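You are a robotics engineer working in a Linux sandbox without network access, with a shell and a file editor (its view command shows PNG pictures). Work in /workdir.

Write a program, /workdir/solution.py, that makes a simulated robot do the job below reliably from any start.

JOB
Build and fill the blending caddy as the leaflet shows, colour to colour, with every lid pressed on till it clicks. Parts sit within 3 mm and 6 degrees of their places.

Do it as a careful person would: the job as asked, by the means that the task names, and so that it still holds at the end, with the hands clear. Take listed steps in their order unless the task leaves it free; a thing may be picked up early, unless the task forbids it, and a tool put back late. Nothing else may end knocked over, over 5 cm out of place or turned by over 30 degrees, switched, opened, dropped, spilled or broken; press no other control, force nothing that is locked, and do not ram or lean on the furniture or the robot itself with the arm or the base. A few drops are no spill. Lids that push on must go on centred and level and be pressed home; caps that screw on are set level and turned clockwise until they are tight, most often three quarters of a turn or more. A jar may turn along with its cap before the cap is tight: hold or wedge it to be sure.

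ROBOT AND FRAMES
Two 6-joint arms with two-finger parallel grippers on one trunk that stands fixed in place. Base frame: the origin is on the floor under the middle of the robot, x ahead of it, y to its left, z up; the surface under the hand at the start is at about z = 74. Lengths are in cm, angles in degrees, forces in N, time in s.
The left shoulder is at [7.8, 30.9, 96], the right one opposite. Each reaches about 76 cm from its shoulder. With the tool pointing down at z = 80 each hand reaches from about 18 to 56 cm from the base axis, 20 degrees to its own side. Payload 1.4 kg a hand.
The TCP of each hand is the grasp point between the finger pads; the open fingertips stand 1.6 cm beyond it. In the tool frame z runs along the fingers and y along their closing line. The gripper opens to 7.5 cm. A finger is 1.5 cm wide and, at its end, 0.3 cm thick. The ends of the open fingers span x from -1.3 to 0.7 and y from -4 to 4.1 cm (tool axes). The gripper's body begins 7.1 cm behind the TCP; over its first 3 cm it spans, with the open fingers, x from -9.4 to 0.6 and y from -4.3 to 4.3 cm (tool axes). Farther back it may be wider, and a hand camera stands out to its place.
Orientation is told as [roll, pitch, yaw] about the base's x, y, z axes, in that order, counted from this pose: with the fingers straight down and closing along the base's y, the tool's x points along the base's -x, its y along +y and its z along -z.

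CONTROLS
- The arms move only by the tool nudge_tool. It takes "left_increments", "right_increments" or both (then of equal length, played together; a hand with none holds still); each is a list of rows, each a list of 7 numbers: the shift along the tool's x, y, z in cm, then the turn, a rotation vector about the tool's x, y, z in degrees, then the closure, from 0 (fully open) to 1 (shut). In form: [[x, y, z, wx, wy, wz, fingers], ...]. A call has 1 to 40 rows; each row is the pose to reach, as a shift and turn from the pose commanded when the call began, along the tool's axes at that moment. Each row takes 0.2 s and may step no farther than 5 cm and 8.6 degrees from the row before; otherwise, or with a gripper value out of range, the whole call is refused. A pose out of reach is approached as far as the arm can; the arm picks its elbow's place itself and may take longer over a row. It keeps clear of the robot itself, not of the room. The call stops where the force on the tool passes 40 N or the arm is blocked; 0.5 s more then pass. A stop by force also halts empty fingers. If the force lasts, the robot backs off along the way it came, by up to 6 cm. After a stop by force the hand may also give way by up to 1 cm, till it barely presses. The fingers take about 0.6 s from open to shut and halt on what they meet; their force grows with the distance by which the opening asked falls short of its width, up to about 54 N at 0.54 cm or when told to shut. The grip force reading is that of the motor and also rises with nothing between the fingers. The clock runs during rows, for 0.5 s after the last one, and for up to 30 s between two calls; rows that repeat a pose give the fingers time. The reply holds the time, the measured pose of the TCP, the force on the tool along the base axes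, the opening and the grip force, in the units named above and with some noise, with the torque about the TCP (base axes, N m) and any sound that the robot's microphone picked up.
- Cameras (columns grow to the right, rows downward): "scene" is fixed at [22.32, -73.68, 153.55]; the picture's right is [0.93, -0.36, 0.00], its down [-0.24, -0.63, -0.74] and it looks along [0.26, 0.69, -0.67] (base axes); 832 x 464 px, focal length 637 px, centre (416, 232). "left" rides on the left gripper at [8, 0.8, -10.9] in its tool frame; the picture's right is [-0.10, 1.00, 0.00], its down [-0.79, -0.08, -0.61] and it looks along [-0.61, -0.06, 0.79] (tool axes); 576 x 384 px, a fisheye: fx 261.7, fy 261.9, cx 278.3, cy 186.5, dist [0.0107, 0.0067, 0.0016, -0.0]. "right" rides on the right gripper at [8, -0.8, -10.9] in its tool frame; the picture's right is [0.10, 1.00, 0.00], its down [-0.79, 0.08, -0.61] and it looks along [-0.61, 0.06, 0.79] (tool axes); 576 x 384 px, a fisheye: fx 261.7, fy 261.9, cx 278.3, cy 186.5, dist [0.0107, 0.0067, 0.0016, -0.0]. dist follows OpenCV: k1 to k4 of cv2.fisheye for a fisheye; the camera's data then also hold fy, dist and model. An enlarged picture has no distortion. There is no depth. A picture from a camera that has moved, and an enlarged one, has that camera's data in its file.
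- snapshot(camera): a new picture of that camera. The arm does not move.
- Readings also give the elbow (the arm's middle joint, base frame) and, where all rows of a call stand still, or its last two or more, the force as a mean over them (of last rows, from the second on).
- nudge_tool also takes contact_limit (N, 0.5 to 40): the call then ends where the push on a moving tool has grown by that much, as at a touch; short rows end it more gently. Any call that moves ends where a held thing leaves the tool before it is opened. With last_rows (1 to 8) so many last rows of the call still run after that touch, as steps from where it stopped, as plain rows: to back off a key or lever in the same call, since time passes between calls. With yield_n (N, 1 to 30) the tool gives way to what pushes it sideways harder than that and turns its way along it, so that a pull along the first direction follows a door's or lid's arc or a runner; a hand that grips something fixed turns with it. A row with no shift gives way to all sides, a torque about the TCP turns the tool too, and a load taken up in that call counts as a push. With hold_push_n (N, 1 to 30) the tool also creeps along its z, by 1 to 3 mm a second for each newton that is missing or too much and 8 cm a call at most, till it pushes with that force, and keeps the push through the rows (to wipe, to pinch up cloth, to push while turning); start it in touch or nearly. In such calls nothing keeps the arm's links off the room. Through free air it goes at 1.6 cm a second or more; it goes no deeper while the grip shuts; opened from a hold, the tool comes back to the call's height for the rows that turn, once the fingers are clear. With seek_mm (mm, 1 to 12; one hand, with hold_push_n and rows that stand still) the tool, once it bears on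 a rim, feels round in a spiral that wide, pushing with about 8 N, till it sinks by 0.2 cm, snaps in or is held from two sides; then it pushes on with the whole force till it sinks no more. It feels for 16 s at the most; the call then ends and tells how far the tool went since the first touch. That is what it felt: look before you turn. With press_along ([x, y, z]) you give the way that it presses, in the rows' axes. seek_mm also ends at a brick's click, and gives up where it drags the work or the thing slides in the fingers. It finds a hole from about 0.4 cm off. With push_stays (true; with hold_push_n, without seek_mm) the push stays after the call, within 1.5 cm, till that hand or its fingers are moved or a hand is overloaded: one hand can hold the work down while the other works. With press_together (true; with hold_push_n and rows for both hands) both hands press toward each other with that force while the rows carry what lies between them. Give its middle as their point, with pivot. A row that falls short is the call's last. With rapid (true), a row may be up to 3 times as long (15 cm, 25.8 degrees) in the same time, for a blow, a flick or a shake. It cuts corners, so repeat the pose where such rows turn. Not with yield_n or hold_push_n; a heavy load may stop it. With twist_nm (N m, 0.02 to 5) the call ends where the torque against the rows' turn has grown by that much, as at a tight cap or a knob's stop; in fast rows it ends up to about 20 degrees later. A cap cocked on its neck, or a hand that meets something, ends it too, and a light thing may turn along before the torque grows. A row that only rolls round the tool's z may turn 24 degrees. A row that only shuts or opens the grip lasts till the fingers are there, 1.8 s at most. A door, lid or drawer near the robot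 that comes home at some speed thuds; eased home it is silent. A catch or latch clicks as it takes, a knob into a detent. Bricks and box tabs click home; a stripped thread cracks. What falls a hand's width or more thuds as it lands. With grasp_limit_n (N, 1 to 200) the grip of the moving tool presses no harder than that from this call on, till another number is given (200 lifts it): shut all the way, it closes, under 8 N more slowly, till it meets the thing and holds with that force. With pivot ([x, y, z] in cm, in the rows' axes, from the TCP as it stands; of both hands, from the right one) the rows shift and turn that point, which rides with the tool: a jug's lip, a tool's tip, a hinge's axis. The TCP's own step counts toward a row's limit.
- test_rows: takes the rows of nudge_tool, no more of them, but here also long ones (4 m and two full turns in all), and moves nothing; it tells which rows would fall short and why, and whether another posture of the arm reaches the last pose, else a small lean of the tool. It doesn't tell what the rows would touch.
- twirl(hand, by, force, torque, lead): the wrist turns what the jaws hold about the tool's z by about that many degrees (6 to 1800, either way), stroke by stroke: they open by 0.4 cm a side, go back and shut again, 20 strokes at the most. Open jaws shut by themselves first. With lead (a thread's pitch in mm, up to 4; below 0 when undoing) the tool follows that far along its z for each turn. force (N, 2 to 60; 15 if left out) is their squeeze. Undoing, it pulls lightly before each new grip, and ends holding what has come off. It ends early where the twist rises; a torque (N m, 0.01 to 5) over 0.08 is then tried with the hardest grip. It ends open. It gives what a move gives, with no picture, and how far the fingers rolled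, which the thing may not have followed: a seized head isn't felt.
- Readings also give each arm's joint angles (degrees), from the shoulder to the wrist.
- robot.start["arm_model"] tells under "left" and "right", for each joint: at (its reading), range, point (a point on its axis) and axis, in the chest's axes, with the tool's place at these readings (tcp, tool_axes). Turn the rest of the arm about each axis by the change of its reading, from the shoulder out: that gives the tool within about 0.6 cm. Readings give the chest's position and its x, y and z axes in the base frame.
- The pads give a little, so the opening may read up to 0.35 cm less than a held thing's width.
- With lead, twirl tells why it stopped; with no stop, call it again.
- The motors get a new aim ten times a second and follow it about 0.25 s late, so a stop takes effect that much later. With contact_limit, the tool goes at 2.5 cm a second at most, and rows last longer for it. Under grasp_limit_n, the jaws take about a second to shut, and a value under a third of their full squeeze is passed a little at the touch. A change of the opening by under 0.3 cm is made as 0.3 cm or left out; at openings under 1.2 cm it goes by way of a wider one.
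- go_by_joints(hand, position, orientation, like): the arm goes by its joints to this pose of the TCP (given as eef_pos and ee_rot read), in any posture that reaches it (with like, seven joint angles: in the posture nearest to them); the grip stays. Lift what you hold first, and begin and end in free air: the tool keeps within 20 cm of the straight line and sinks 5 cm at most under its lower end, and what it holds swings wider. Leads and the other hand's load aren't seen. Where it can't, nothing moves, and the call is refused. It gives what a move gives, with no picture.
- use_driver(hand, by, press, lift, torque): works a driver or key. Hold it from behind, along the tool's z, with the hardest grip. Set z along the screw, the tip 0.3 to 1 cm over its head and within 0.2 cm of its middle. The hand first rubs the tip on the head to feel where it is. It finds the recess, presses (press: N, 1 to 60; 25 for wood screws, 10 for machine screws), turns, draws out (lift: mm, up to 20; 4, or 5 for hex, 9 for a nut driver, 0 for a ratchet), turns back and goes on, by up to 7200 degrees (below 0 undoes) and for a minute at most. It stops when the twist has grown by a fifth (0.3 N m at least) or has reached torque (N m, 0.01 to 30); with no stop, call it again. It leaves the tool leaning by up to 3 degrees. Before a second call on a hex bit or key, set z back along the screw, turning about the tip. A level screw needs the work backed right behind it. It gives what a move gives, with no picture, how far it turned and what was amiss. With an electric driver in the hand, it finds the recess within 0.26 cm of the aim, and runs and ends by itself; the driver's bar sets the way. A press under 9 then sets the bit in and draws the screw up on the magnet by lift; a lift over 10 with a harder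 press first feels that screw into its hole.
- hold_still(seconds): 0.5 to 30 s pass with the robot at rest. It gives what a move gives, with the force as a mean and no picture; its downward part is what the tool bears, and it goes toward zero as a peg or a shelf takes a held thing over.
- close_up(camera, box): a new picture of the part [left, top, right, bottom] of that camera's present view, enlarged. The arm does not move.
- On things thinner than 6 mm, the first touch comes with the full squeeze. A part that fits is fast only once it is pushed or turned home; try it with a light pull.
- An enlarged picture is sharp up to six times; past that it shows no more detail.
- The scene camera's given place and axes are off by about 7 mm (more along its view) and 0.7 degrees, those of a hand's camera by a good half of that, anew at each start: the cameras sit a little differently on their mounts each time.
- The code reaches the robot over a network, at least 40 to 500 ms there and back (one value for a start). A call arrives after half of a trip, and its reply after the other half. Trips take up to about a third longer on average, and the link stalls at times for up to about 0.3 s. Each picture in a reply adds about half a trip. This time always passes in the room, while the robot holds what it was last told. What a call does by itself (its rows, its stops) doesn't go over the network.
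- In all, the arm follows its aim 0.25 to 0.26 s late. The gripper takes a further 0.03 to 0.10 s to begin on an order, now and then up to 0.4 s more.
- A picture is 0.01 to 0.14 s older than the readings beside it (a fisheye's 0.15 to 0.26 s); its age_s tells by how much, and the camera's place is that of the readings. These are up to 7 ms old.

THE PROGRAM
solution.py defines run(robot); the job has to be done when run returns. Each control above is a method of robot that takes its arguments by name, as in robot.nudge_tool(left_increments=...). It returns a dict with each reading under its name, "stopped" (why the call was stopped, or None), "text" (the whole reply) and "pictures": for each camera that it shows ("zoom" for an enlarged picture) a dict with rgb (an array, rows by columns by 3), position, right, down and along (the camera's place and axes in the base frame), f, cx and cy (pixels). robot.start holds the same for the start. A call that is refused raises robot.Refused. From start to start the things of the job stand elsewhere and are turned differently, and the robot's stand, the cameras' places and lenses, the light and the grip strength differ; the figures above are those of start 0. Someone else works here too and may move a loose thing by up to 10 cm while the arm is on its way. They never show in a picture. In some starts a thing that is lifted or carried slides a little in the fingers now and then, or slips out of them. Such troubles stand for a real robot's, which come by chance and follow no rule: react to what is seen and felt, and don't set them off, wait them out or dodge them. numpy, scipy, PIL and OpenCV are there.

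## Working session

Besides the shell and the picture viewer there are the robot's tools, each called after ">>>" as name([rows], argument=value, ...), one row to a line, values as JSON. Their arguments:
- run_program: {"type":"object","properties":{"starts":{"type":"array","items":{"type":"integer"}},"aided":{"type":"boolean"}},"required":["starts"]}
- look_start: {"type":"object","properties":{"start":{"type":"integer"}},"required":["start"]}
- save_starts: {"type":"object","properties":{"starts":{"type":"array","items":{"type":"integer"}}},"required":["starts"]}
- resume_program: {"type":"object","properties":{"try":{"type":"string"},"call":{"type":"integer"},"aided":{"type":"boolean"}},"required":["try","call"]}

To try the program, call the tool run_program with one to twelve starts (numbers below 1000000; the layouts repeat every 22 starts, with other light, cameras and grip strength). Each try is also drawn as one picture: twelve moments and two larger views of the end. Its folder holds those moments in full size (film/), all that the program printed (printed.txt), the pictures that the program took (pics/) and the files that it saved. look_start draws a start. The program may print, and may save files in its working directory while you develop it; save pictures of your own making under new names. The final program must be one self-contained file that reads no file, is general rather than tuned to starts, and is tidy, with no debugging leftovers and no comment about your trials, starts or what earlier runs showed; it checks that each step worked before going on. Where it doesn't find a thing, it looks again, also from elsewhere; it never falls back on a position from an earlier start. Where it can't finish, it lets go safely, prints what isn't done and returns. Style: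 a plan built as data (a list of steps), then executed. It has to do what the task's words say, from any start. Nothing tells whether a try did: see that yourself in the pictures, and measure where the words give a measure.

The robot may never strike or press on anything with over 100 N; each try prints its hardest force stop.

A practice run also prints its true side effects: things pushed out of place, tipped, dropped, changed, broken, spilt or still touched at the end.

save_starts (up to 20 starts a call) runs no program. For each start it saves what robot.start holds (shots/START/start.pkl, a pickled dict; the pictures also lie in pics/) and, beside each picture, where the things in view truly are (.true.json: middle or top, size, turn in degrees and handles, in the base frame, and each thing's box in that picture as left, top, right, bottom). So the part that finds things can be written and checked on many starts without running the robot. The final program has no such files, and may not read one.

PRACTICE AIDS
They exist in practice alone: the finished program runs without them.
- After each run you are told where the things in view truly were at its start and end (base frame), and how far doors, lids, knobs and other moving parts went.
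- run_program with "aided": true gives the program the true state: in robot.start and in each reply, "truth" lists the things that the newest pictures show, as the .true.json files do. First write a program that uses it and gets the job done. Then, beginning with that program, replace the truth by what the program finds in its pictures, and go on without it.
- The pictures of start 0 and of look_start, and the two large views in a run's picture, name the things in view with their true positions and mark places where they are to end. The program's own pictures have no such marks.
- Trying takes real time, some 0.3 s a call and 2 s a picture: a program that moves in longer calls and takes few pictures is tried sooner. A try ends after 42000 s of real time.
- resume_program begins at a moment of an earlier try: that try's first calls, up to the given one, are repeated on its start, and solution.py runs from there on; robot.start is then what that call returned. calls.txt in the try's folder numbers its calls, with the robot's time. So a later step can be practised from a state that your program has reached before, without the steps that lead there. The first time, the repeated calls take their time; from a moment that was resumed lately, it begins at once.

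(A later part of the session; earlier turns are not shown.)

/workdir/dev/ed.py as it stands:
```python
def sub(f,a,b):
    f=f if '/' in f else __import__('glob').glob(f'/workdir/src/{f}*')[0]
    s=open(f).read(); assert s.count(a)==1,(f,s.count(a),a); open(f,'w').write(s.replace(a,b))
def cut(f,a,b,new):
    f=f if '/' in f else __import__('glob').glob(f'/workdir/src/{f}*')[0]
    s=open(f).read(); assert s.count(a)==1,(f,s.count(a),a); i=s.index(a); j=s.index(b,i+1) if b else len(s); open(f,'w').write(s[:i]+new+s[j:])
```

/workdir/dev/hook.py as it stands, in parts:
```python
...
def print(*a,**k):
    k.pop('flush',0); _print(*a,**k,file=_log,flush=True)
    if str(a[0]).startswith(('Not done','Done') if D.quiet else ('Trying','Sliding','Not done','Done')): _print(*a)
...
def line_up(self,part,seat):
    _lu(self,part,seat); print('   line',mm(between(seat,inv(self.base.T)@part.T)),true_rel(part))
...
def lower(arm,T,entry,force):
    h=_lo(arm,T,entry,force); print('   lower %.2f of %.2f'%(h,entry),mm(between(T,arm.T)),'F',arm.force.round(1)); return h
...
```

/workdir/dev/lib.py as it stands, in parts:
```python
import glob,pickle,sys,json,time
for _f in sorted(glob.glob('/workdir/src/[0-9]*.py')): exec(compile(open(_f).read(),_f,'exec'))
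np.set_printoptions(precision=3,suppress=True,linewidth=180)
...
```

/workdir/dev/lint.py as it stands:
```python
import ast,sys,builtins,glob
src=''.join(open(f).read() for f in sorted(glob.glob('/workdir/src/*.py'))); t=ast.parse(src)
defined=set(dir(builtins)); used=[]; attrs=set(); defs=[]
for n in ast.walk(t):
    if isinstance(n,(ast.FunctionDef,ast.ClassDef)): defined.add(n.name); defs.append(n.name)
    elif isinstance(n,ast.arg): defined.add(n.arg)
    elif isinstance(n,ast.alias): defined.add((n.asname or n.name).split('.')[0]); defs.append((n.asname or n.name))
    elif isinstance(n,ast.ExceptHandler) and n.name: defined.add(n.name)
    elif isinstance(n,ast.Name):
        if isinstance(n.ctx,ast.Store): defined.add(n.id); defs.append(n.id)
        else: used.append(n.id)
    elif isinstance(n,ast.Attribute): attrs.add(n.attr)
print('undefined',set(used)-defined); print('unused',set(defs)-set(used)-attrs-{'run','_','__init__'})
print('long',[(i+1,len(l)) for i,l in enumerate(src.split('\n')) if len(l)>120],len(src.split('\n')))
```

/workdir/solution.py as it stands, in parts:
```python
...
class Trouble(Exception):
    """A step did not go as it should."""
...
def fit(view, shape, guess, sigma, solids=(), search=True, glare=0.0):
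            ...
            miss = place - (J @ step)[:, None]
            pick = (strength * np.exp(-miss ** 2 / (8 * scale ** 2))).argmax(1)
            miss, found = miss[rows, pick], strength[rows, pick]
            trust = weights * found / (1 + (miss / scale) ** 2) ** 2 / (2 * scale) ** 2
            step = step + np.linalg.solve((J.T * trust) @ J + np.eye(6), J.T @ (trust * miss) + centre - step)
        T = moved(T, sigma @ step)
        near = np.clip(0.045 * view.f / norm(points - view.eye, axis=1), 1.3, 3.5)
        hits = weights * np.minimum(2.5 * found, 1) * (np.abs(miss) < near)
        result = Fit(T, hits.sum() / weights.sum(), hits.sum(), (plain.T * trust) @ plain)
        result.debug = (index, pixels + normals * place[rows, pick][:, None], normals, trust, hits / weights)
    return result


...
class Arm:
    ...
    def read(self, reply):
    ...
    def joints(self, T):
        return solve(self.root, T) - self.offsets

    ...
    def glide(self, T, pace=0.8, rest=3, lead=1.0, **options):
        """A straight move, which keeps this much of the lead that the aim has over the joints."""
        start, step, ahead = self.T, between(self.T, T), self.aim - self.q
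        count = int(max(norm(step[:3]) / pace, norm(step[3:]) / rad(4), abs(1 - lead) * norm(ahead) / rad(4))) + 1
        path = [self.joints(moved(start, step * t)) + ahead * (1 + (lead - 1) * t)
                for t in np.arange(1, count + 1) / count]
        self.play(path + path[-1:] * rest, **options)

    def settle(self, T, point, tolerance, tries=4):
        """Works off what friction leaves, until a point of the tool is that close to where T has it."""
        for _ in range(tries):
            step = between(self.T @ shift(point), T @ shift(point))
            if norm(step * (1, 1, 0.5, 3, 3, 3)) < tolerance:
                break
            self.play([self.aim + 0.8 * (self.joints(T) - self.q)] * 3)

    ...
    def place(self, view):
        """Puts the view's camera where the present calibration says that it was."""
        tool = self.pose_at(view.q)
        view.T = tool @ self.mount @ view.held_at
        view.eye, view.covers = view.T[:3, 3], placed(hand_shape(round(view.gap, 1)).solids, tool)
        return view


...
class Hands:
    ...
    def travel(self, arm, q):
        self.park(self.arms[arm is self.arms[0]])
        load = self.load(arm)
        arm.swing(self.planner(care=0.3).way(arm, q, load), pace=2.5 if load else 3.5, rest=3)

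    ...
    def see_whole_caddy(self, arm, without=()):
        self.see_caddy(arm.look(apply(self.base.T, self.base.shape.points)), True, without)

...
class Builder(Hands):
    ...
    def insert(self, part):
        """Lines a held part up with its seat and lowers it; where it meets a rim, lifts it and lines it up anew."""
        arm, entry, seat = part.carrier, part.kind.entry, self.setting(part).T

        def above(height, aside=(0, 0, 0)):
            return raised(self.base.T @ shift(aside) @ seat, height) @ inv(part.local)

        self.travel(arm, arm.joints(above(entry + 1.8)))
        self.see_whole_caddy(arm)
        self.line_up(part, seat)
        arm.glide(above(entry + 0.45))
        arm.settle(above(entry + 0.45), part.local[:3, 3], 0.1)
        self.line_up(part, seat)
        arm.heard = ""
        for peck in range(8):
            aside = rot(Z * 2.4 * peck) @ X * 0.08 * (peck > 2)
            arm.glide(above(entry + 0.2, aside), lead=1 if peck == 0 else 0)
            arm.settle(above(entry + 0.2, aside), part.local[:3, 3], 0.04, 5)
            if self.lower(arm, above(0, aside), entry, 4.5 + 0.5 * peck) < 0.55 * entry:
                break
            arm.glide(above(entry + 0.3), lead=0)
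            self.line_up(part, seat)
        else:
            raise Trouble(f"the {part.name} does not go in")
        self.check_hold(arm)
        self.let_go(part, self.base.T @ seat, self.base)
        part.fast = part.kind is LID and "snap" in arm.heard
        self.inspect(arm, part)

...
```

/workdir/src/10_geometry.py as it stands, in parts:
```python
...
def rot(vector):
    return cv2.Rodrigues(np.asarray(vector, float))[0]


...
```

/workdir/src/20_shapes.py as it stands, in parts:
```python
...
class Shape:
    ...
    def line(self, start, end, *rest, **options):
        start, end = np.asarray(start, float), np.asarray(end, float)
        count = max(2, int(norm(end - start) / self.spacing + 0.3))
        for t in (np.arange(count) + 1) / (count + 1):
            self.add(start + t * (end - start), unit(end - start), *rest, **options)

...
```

```bash
cd /workdir; awk '/pick first upright/{f=1} /pick rail/{f=0} f' runs/025_start32/log.txt | grep -v "held\|caddy" | cut -c1-150 | head -90; grep -B12 -A8 "stopped at 0.0" runs/024_start6/log.txt | cut -c1-170
```

```text
pick first upright t=894 real=973 cpu=70
   grip set 1.5 cpu 9.1 right pitch 16 width 0.98 open 2.4 cost 0.8 at [ 41.66 -20.2   74.47] tilt 1
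    v92 loose 0.98/148 [1.3 1.3 3.5|0.6 -0.5 -1.1]
insert first upright t=925 real=1007 cpu=79
   line [3.1 -4.2 27.4|-1.0 -0.9 0.8]  TRUE [ 2.41 -3.22 27.  ] yaw 1 tilt 2
   line [1.5 -3.0 16.1|-0.5 -0.3 -0.4]  TRUE [ 0.52 -1.12 15.  ] yaw 0 tilt 1
   lower 1.25 of 1.30 [-0.8 -2.0 12.5|-0.2 -0.0 0.1] F [0.  0.9 7.9]
   line [-0.4 -0.7 12.7|1.0 -0.5 0.2]  TRUE [-0.48 -1.07 12.  ] yaw 0 tilt 1
   lower 1.20 of 1.30 [-0.4 -1.4 12.0|0.0 -0.2 0.0] F [1.1 2.2 7.6]
   line [-1.3 -2.1 15.0|0.2 -0.1 0.6]  TRUE [-1.53 -2.02 16.  ] yaw 0 tilt 1
   lower 1.12 of 1.30 [-0.3 0.7 11.2|0.3 -0.1 0.2] F [-2.4 -3.2  6. ]
   line [-2.6 -2.3 12.4|0.4 0.2 0.3]  TRUE [-2.53 -1.96 13.  ] yaw 0 tilt 1
   lower 1.09 of 1.30 [0.3 -0.0 10.9|0.2 -0.1 0.1] F [0.5 1.9 9. ]
   line [-1.4 -4.9 13.9|-0.8 -0.3 0.8]  TRUE [-0.64 -4.07 15.  ] yaw 0 tilt 1
   lower 1.05 of 1.30 [-0.8 -1.8 10.5|-0.3 0.1 0.1] F [-0.5  0.3  8.7]
   line [-0.6 -4.4 11.4|-0.6 -0.4 0.6]  TRUE [-0.64 -4.07 13.  ] yaw 0 tilt 0
   lower 1.04 of 1.30 [-2.3 -2.1 10.4|-0.5 0.3 -0.0] F [-0.2  1.3  7.5]
   line [1.6 -5.6 11.4|-0.4 -0.2 -0.0]  TRUE [ 2.3  -5.22 13.  ] yaw 0 tilt 0
   lower 0.97 of 1.30 [1.3 1.8 9.7|0.3 -0.2 0.1] F [1.1 1.7 9.9]
   line [-0.6 -0.3 12.0|1.4 -0.2 0.3]  TRUE [-0.48 -1.07 12.  ] yaw 0 tilt 1
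   lower 0.97 of 1.30 [-0.0 -0.7 9.7|-0.1 0.2 -0.1] F [-1.3 -1.8  9.7]
   line [-1.1 -4.2 11.7|0.0 -0.1 0.4]  TRUE [-0.64 -4.07 13.  ] yaw 0 tilt 1
Trying to stand the first upright in its slot: the first upright does not go in.
insert first upright t=1073 real=1225 cpu=81
   line [-1.8 -8.9 33.7|-0.3 0.7 0.4]  TRUE [-1.85 -8.01 33.  ] yaw 0 tilt 1
   line [2.2 -0.3 15.6|-0.1 -0.2 0.0]  TRUE [ 1.57 -0.18 14.  ] yaw 0 tilt 1
   lower 1.30 of 1.30 [-0.2 0.0 13.0|0.1 -0.4 0.1] F [0.6 2.1 7.3]
   line [-0.2 -0.8 15.5|0.4 -0.1 -0.1]  TRUE [-0.48 -1.07 14.  ] yaw 0 tilt 0
   lower 1.36 of 1.30 [-0.3 -0.2 13.6|0.0 0.0 0.1] F [0.3 1.8 9.9]
   line [-1.9 -3.4 14.5|0.1 -0.1 0.6]  TRUE [-2.53 -1.96 13.  ] yaw 1 tilt 0
   lower 1.28 of 1.30 [-1.2 -0.2 12.8|-0.0 0.2 0.2] F [ 0.6  0.8 11.1]
   line [-1.0 -3.1 13.9|0.0 0.2 0.6]  TRUE [-1.53 -2.02 13.  ] yaw 0 tilt 1
   lower -0.01 of 1.30 [-0.3 -0.4 -0.1|0.1 -0.1 0.2] F [0.3 1.  9.1]
   v111 seated 1.00/143 [0.4 0.6 -1.0|-0.8 -0.9 0.1]  TRUE [-0.43 -0.07 -0.  ] yaw 0 tilt 0
pick second upright t=1152 real=1350 cpu=82
   grip set 0.2 cpu 4.8 right pitch 0 width 0.98 open 2.4 cost 0.5 at [ 41.67 -32.24  74.75] tilt 0
    v112 loose 0.90/140 [0.1 0.5 -0.2|0.4 0.2 -0.2]
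insert second upright t=1177 real=1379 cpu=87
   line [1.9 -3.2 26.9|-0.6 1.0 0.3]  TRUE [ 1.73 -2.91 28.  ] yaw 0 tilt 1
   line [-1.4 -0.2 16.6|0.2 0.1 0.2]  TRUE [-1.16 -0.76 18.  ] yaw 0 tilt 0
   lower 0.96 of 1.30 [0.2 0.0 9.6|0.0 -0.2 -0.0] F [ 3.2  1.2 11.7]
   line [1.3 -4.5 13.4|-0.4 -0.2 0.4]  TRUE [ 0.68 -3.86 14.  ] yaw 0 tilt 1
   lower 1.20 of 1.30 [-0.8 0.5 12.0|-0.2 0.2 -0.0] F [2.2 0.1 7.3]
   line [-1.2 -2.1 13.0|0.7 0.1 0.4]  TRUE [-1.27 -2.75 13.  ] yaw 0 tilt 0
   lower 1.15 of 1.30 [-2.2 -1.4 11.5|-0.0 0.5 0.2] F [1.9 0.8 7. ]
   line [0.2 -5.7 12.8|-0.6 -0.2 0.5]  TRUE [-0.37 -4.8  13.  ] yaw 0 tilt 1
   lower 1.04 of 1.30 [-0.1 -0.2 10.4|-0.0 -0.1 -0.1] F [ 0.4 -0.8  6.6]
   line [0.1 -1.3 13.2|-0.0 -0.2 0.4]  TRUE [-0.21 -1.81 13.  ] yaw 0 tilt 1
   lower 1.21 of 1.30 [-1.5 -0.1 12.1|-0.1 0.3 0.1] F [-0.7 -0.9  5.6]
   line [-1.1 -3.4 12.6|0.2 0.2 -0.0]  TRUE [-1.32 -3.75 13.  ] yaw -1 tilt 1
   lower 1.10 of 1.30 [-1.7 -0.7 11.0|-0.2 0.2 -0.0] F [ 1.6  0.  10.2]
   line [0.5 -3.4 12.9|-0.5 -0.2 0.2]  TRUE [-0.27 -2.81 13.  ] yaw 0 tilt 1
   lower 1.07 of 1.30 [-0.3 -0.3 10.7|-0.1 0.0 0.0] F [ 3.2  0.7 11.2]
   line [-1.0 -0.2 12.4|0.5 0.3 0.3]  TRUE [-1.16 -0.76 13.  ] yaw 0 tilt 0
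   lower 1.12 of 1.30 [-0.1 0.2 11.2|0.1 -0.1 -0.1] F [ 2.7  0.4 11.5]
   line [-0.5 -3.8 12.3|-0.1 -0.0 0.1]  TRUE [-0.32 -3.8  13.  ] yaw 0 tilt 1
Trying to stand the second upright in its slot: the second upright does not go in.
insert second upright t=1304 real=1572 cpu=89
   line [-0.7 -6.4 32.1|-0.3 -0.5 0.0]  TRUE [-1.47 -6.75 33.  ] yaw 0 tilt 1
   line [-0.4 -1.4 16.9|-0.1 -0.1 -0.2]  TRUE [-0.21 -1.81 18.  ] yaw -1 tilt 1
   lower 1.23 of 1.30 [-1.5 0.0 12.3|-0.0 0.2 -0.0] F [0.1 0.3 3.8]
   line [2.2 -2.5 13.5|0.1 -0.1 -0.1]  TRUE [ 1.73 -2.91 13.  ] yaw -1 tilt 1
   lower 1.20 of 1.30 [-1.1 -0.5 12.0|-0.2 0.4 -0.0] F [-1.6 -1.1  4.9]
   line [-0.1 -2.5 12.8|-0.5 -0.1 0.2]  TRUE [-0.27 -2.81 13.  ] yaw 0 tilt 1
   lower 1.16 of 1.30 [-0.3 -0.0 11.6|-0.0 0.1 -0.0] F [-0.6 -0.4  5. ]
   line [-0.7 -2.4 12.3|-0.1 0.2 0.0]  TRUE [-1.27 -2.75 13.  ] yaw 0 tilt 0
   lower -0.19 of 1.30 [-0.2 0.4 -1.9|0.1 -0.1 -0.3] F [1.7 0.8 7.7]
   v131 seated 0.88/102 [-0.4 0.1 0.1|0.1 0.5 -0.2]  TRUE [-0.11  0.19 -0.  ] yaw 0 tilt 0
    v24 held 0.98/177 [-0.4 0.2 -0.2|0.1 0.2 -0.0]
    v24 caddy 0.92/166 [1.0 0.9 0.2|0.0 0.1 0.2]
   line [0.7 -0.0 10.5|-0.0 -0.2 -0.3]  TRUE [ 0.47 -0.43 10.5 ] yaw -1 tilt 1
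   lower -0.02 of 0.60 [-0.0 -0.4 -0.2|0.2 -0.1 -0.2] F [1.  0.8 4.5]
    v25 caddy 0.89/170 [-0.6 -0.5 0.6|-0.1 -0.0 0.0]
   v25 seated 0.92/205 [-0.0 0.6 -0.0|-0.3 1.0 -0.0]  TRUE [-1.52 -0.22 -0.5 ] yaw 0 tilt 0
pick orange cube t=232 real=324 cpu=34
   grip set 0.5 cpu 0.6 left pitch 3 width 3.3 open 4.7 cost 0.5 at [31.41 49.35 74.95] tilt 2
    v26 recognise orange cube 0.90/224 at [31.45 49.16 75.72] tilt 18 cpu 2.9 TRUE [30.1, 49.5, 75.7] tilt 19
    v26 loose 0.87/217 [2.6 -2.0 1.0|2.7 -16.6 -23.8]
   grip set 0.5 cpu 1.0 left pitch -6 width 3.3 open 4.7 cost 0.7 at [31.67 49.15 75.05] tilt 19
    v27 loose 0.98/244 [-0.5 1.8 0.4|0.5 0.2 0.6]
Trying to set the orange ink cube in its pocket: the fingers stopped at 0.0 cm instead of 3.3.
pick orange cube t=271 real=355 cpu=39
   grip set 1.2 cpu 1.2 left pitch -11 width 3.3 open 4.2 cost 0.8 at [31.62 49.33 75.09] tilt 18
    v28 recognise orange cube 0.00/0 at [0.  0.  0.7] tilt 0 cpu 0.1 TRUE [26.7, 44.3, 75.0] tilt 0
    v28 loose 0.01/2 [0.0 0.0 0.0|0.0 0.0 0.0]
Trying to set the orange ink cube in its pocket: the orange cube is not where it was.
search orange cube t=283 real=365 cpu=40
    v29 recognise orange cube 0.94/198 at [27.74 44.14 75.1 ] tilt 3 cpu 0.4 TRUE [26.7, 44.3, 75.0] tilt 0
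pick orange cube t=287 real=371 cpu=41
```

```bash
cd /workdir; cat > dev/pecks.py <<'E'
import sys,glob,re,collections
S=collections.defaultdict(lambda:collections.Counter())
for r in sys.argv[1:]:
  for f in glob.glob(f'/workdir/runs/{r}_*/log.txt'):
    kind=None
    for l in open(f):
        if l.startswith('insert'): kind=l.split(' t=')[0].split()[-1]; k=0
        elif re.match(r'^[a-zA-Z]',l): kind=None
        elif kind and l.startswith('   lower'):
            h,e=float(l.split()[1]),float(l.split()[3]); S[kind][(min(k,4),h<.55*e)]+=1; k+=1
for kind,c in S.items(): print(kind,' '.join(f'{c[k,True]}/{c[k,True]+c[k,False]}' for k in range(5)))
E
python dev/pecks.py 020 021 024 025
```

```text
cube 120/146 22/26 2/4 2/2 0/0
lid 139/139 0/0 0/0 0/0 0/0
upright 28/57 16/28 3/12 4/9 1/18
rail 21/27 4/6 1/2 0/1 1/1
blender 120/120 0/0 0/0 0/0 0/0
```

```bash
cd /workdir/dev; cat > e35.py <<'E'
from ed import *
cut('80','''        self.travel(arm, arm.joints(above(entry + 1.8)))''','''        else:
            raise Trouble(f"the {part.name} does not go in")''','''        self.travel(arm, arm.joints(above(entry + 1.8)))
        self.see_whole_caddy(arm)
        self.line_up(part, seat)
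        arm.heard = ""
        for peck in range(8):
            arm.glide(above(entry + 0.45), lead=1 if peck == 0 else 0, contact_limit=22)
            arm.settle(above(entry + 0.45), part.local[:3, 3], 0.1)
            self.line_up(part, seat)
            aside = rot(Z * 2.4 * peck) @ X * 0.05 * (peck > 2)
            arm.glide(above(entry + 0.2, aside), contact_limit=22)
            arm.settle(above(entry + 0.2, aside), part.local[:3, 3], 0.04, 5)
            if self.lower(arm, above(0, aside), entry, 4.5 + 0.5 * peck) < 0.55 * entry:
                break
''')
sub('30','''        result.debug = (index, pixels + normals * place[rows, pick][:, None], normals, trust, hits / weights)
''','')
E
python e35.py
cat > mk.sh <<'E'
#!/bin/bash
# mk.sh [extra python line(s)]
cd /workdir; cat src/*.py dev/hook.py | python -c "
import sys
s=sys.stdin.read(); k='(plain.T * trust) @ plain)\n'; assert s.count(k)==1
print(s.replace(k,k+'        result.debug = (index, pixels + normals * place[rows, pick][:, None], normals, trust, hits / weights)\n'))" > solution.py; echo "$1" >> solution.py; python -c "
import ast;ast.parse(open('solution.py').read())"
E
cat > final.sh <<'E'
#!/bin/bash
cd /workdir; cat src/*.py > solution.py; python -c "import ast;ast.parse(open('solution.py').read())"; md5sum solution.py; wc -l solution.py
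E
chmod +x final.sh
python - <<'E'
s=open('lib.py').read()
s=s.replace("exec(compile(open(_f).read(),_f,'exec'))","exec(compile(open(_f).read().replace('(plain.T * trust) @ plain)\\n','(plain.T * trust) @ plain); result.debug = (index, pixels + normals * place[rows, pick][:, None], normals, trust, hits / weights)\\n'),_f,'exec'))",1)
open('lib.py','w').write(s)
E
python lint.py; cat ../src/10_geometry.py ../src/20_shapes.py
```

```text
undefined set()
unused set()
long [] 2088
# ---------------------------------------------------------------- geometry

def rot(vector):
    return cv2.Rodrigues(np.asarray(vector, float))[0]


def rotvec(R):
    return Rotation.from_matrix(R).as_rotvec()


def pose(R=None, p=(0, 0, 0)):
    T = np.eye(4)
    T[:3, 3] = p
    if R is not None:
        T[:3, :3] = R
    return T


def shift(p):
    return pose(None, p)


def flat(x, y, z, yaw):
    return pose(rot(Z * yaw), (x, y, z))


def inv(T):
    return pose(T[:3, :3].T, -T[:3, :3].T @ T[:3, 3])


def apply(T, points):
    return np.asarray(points, float) @ T[:3, :3].T + T[:3, 3]


def unit(v):
    return v / np.maximum(norm(v, axis=-1, keepdims=True), 1e-12)


def wrap(angle):
    return (angle + math.pi) % (2 * math.pi) - math.pi


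def yaw_of(T):
    return math.atan2(T[1, 0] - T[0, 1], T[0, 0] + T[1, 1])


def tilt_of(T):
    return math.acos(np.clip(T[2, 2], -1, 1))


def moved(T, step):
    """T shifted by step[:3] and turned about its own origin by step[3:], in outer axes."""
    return pose(rot(step[3:]) @ T[:3, :3], T[:3, 3] + step[:3])


def between(A, B):
    """The step that moved() needs to take A to B."""
    return np.r_[B[:3, 3] - A[:3, 3], rotvec(B[:3, :3] @ A[:3, :3].T)]


def apart(A, B):
    """How much two poses of a part differ, with turns counted as the way of a point 8 cm off."""
    return norm(between(A, B) * (1, 1, 1, 8, 8, 8))


def turned(T, turn, about):
    R = rot(turn)
    return pose(R, about - R @ about) @ T


def spread(across, height, tilt, yaw):
    """Standard deviations of a pose, as the columns of a matrix; the two angles are given in degrees."""
    return np.diag([across, across, height, rad(tilt), rad(tilt), rad(yaw)])


def hinged(axes, lever):
    """Unit steps of a pose along three axes and about them, where its origin is this far from their crossing."""
    return np.block([[axes, np.cross(axes.T, lever).T], [np.zeros((3, 3)), axes]])


def raised(T, height):
    return shift(Z * height) @ T


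def levelled(T, height):
    return flat(T[0, 3], T[1, 3], height, yaw_of(T))


def hull(points):
    """A convex solid as rows (normal, offset) with normal . x + offset <= 0 inside."""
    return np.unique(np.round(ConvexHull(points).equations, 6), axis=0)


def corners(size, centre=(0, 0, 0)):
    return np.array(list(itertools.product((-0.5, 0.5), repeat=3))) * size + centre


def skin(vertices, spacing):
    """Points on the edges between the vertices of a small convex body."""
    points = [vertices]
    for a, b in itertools.combinations(vertices, 2):
        points.append(np.linspace(a, b, int(norm(b - a) / spacing) + 2)[1:-1])
    return np.vstack(points)


def placed(solids, T):
    return [np.c_[s[:, :3] @ T[:3, :3].T, s[:, 3] - s[:, :3] @ T[:3, :3].T @ T[:3, 3]] for s in solids]


def outside(points, solid):
    """How far each point lies outside the solid (below zero: inside)."""
    return (solid[:, :3] @ points.T + solid[:, 3:]).max(0)


def clearance(points, solids):
    planes, firsts = np.vstack(solids), np.cumsum([0] + [len(solid) for solid in solids[:-1]])
    return float(np.maximum.reduceat(planes[:, :3] @ points.T + planes[:, 3:], firsts).min())


def hidden(eye, points, solids, grow):
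    """Which points lie behind one of the solids, each grown by a margin."""
    rays = points - eye
    end = 1 - max(0.05, 3 * grow) / norm(rays, axis=1)
    result = np.zeros(len(points), bool)
    for solid in solids:
        slope = rays @ solid[:, :3].T
        slope[np.abs(slope) < 1e-9] = 1e-9
        t = (grow - solid[:, :3] @ eye - solid[:, 3]) / slope
        enter = np.maximum(np.where(slope < 0, t, -1e9).max(1), 0)
        leave = np.where(slope > 0, t, 1e9).min(1)
        result |= (enter < leave) & (enter < end)
    return result


# ---------------------------------------------------------------- shapes

STUFFS = COLOURS + ("wood", "mat", "dark", "light", "any")
CORNER, PAINT, ROUND = range(3)


class Shape:
    """A rigid thing as edge samples to find in pictures and convex solids that hide and block."""

    def __init__(self, spacing=0.2):
        self.spacing = spacing
        self.rows = []
        self.solids = []
        self.vertices = []
        self.tints = []

    def add(self, point, along, a, b, kind, stuff, radius=0.0, weight=1.0):
        """CORNER: faces a and b meet. PAINT: the stuff on face a ends towards b. ROUND: a flank."""
        self.rows.append([*point, *along, *a, *b, kind, STUFFS.index(stuff), radius, weight])

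    def line(self, start, end, *rest, **options):
        start, end = np.asarray(start, float), np.asarray(end, float)
        count = max(2, int(norm(end - start) / self.spacing + 0.3))
        for t in (np.arange(count) + 1) / (count + 1):
            self.add(start + t * (end - start), unit(end - start), *rest, **options)

    def solid(self, points):
        self.solids.append(hull(points))
        self.vertices.append(np.asarray(points, float))

    def sides(self, centre, size):
        """(start, end, outward) of the four sides of a level rectangle."""
        for out, along in ((X, Y), (-X, Y), (Y, X), (-Y, X)):
            half = np.r_[size[:2], 0] / 2
            middle = np.asarray(centre, float) + out * half
            yield middle - along * half, middle + along * half, out

    def patch(self, centre, size, stuff, face=Z, weight=1.0):
        for start, end, out in self.sides(centre, size):
            self.line(start, end, face, out, PAINT, stuff, weight=weight)

    def seam(self, centre, size, stuff, weight=1.0):
        """The line where the walls of a block end on what lies under it."""
        for start, end, out in self.sides(centre, size):
            self.line(start, end, out, -Z, PAINT, stuff, weight=weight)

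    def block(self, centre, size, stuff, radius=0.0, foot=True, weight=1.0):
        centre, core = np.asarray(centre, float), np.asarray(size, float) - 2 * radius
        options = dict(radius=radius, weight=weight)
        for face in (Z, -Z) if foot else (Z,):
            for start, end, out in self.sides(centre + face * core / 2, core):
                self.line(start, end, face, out, CORNER, stuff, **options)
        for a, b in itertools.product((X, -X), (Y, -Y)):
            post = centre + (a + b) * core / 2
            self.line(post - Z * core / 2, post + Z * core / 2, a, b, CORNER, stuff, **options)
        self.solid(corners(core + 1.0 * radius, centre))

    def around(self, centre, radius):
        """(point, tangent, outward) round a level circle."""
        count = 4 * int(1.6 * radius / self.spacing + 1.3)
        for angle in np.arange(count) * 2 * math.pi / count:
            out = np.array([math.cos(angle), math.sin(angle), 0])
            yield centre + radius * out, np.cross(Z, out), out

    def disc(self, centre, radius, stuff, face=Z, sign=1):
        for point, along, out in self.around(np.asarray(centre, float), radius):
            self.add(point, along, face, sign * out, PAINT, stuff)

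    def flank(self, low, high, stuff):
        """Both outlines of an upright cone between two (height, radius) pairs."""
        count = max(2, int((high[0] - low[0]) / self.spacing + 0.3))
        slope = (high[1] - low[1]) / (high[0] - low[0])
        for t in (np.arange(count) + 0.5) / count:
            height, radius = np.add(low, t * np.subtract(high, low))
            for along in (Z, -Z):
                self.add(Z * height, along, Z * slope, Z, ROUND, stuff, radius=radius)

    def drum(self, low, high, radius, stuff, faces):
        for face in faces:
            for point, along, out in self.around(Z * (high if face is Z else low), radius):
                self.add(point, along, face, out, CORNER, stuff)
        self.flank((low, radius), (high, radius), stuff)
        self.column(low, high, radius)

    def column(self, low, high, radius):
        ring = [rot(Z * k * math.pi / 8) @ X * radius for k in range(16)]
        self.solid([p + Z * height for p in ring for height in (low, high)])

    def done(self, stuff=None):
        """The stuff, if any, is that of the first solid, by which the thing is searched for."""
        self.tints += [(stuff, self.vertices[0])] if stuff else []
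        self.rows = np.array(self.rows).reshape(-1, 16)
        self.points = np.vstack([skin(v, max(1.0, np.ptp(v) / 15)) if len(v) == 8 else v for v in self.vertices]
                                or [self.rows[:, :3]])
        return self

    def outline(self, eye):
        """The edges as seen from eye: point, tangent, outward, stuff, weight, crease, facing."""
        P, D, A, B = (self.rows[:, k:k + 3] for k in (0, 3, 6, 9))
        kind, stuff, radius, weight = self.rows[:, 12:].T
        sight = unit(eye - P)
        a, b = (A * sight).sum(1), (B * sight).sum(1)
        side = unit(np.cross(D, sight))
        corner, paint, curved = kind == CORNER, kind == PAINT, kind == ROUND
        crease = corner & (a > 0) & (b > 0)
        side *= np.where(corner & ((side * (A + B)).sum(1) < 0), -1, 1)[:, None]
        out = np.where(paint[:, None], B, side)
        bulge = np.where(crease[:, None], unit(A + B), side)
        # The outline of a cone lies a little round its flank when it is seen aslant.
        lean = np.where(curved, np.clip(a / np.maximum(np.sqrt(1 - np.minimum(b * b, 1)), 1e-3), -2, 2), 0)
        toward = unit(sight - b[:, None] * B)
        bulge = bulge * np.sqrt(np.maximum(1 - lean ** 2, 0))[:, None] + toward * lean[:, None]
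        D = np.where(curved[:, None], unit(Z + A[:, 2:] * bulge), D)
        facing = np.select([paint, curved], [a > 0.15, np.abs(lean) < 0.8], np.maximum(a, b) > 0)
        facing &= ~(crease & ((np.minimum(a, b) < 0.2) | (radius > 0)))
        weight = weight * np.where(crease, 0.3, 1)
        return P + radius[:, None] * bulge, D, out, stuff.astype(int), weight, crease, facing


def joined(pairs):
    """One shape made of several, each given with its pose."""
    whole = Shape()
    whole.rows = np.vstack([np.c_[apply(T, shape.rows[:, :3]), (shape.rows[:, 3:12].reshape(-1, 3) @ T[:3, :3].T)
                                  .reshape(-1, 9), shape.rows[:, 12:]] for shape, T in pairs])
    whole.points = np.vstack([apply(T, shape.points) for shape, T in pairs])
    whole.solids = [solid for shape, T in pairs for solid in placed(shape.solids, T)]
    return whole


def box(size, centre=(0, 0, 0)):
    shape = Shape()
    shape.solid(corners(size, centre))
    return shape.done()


def room(fixed, moving, T):
    """The clearance between one shape and another that is at the pose T."""
    return min(clearance(apply(T, moving.points), fixed.solids), clearance(apply(inv(T), fixed.points), moving.solids))
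```

```bash
cd /workdir; rm -rf bak/src_026; cp -r src bak/src_026; dev/final.sh; python -c "import solution; print(len(solution.PLAN))"
```

```text
4be8a5d97c71f72699e8cfca86de820b  solution.py
2087 solution.py
21
```

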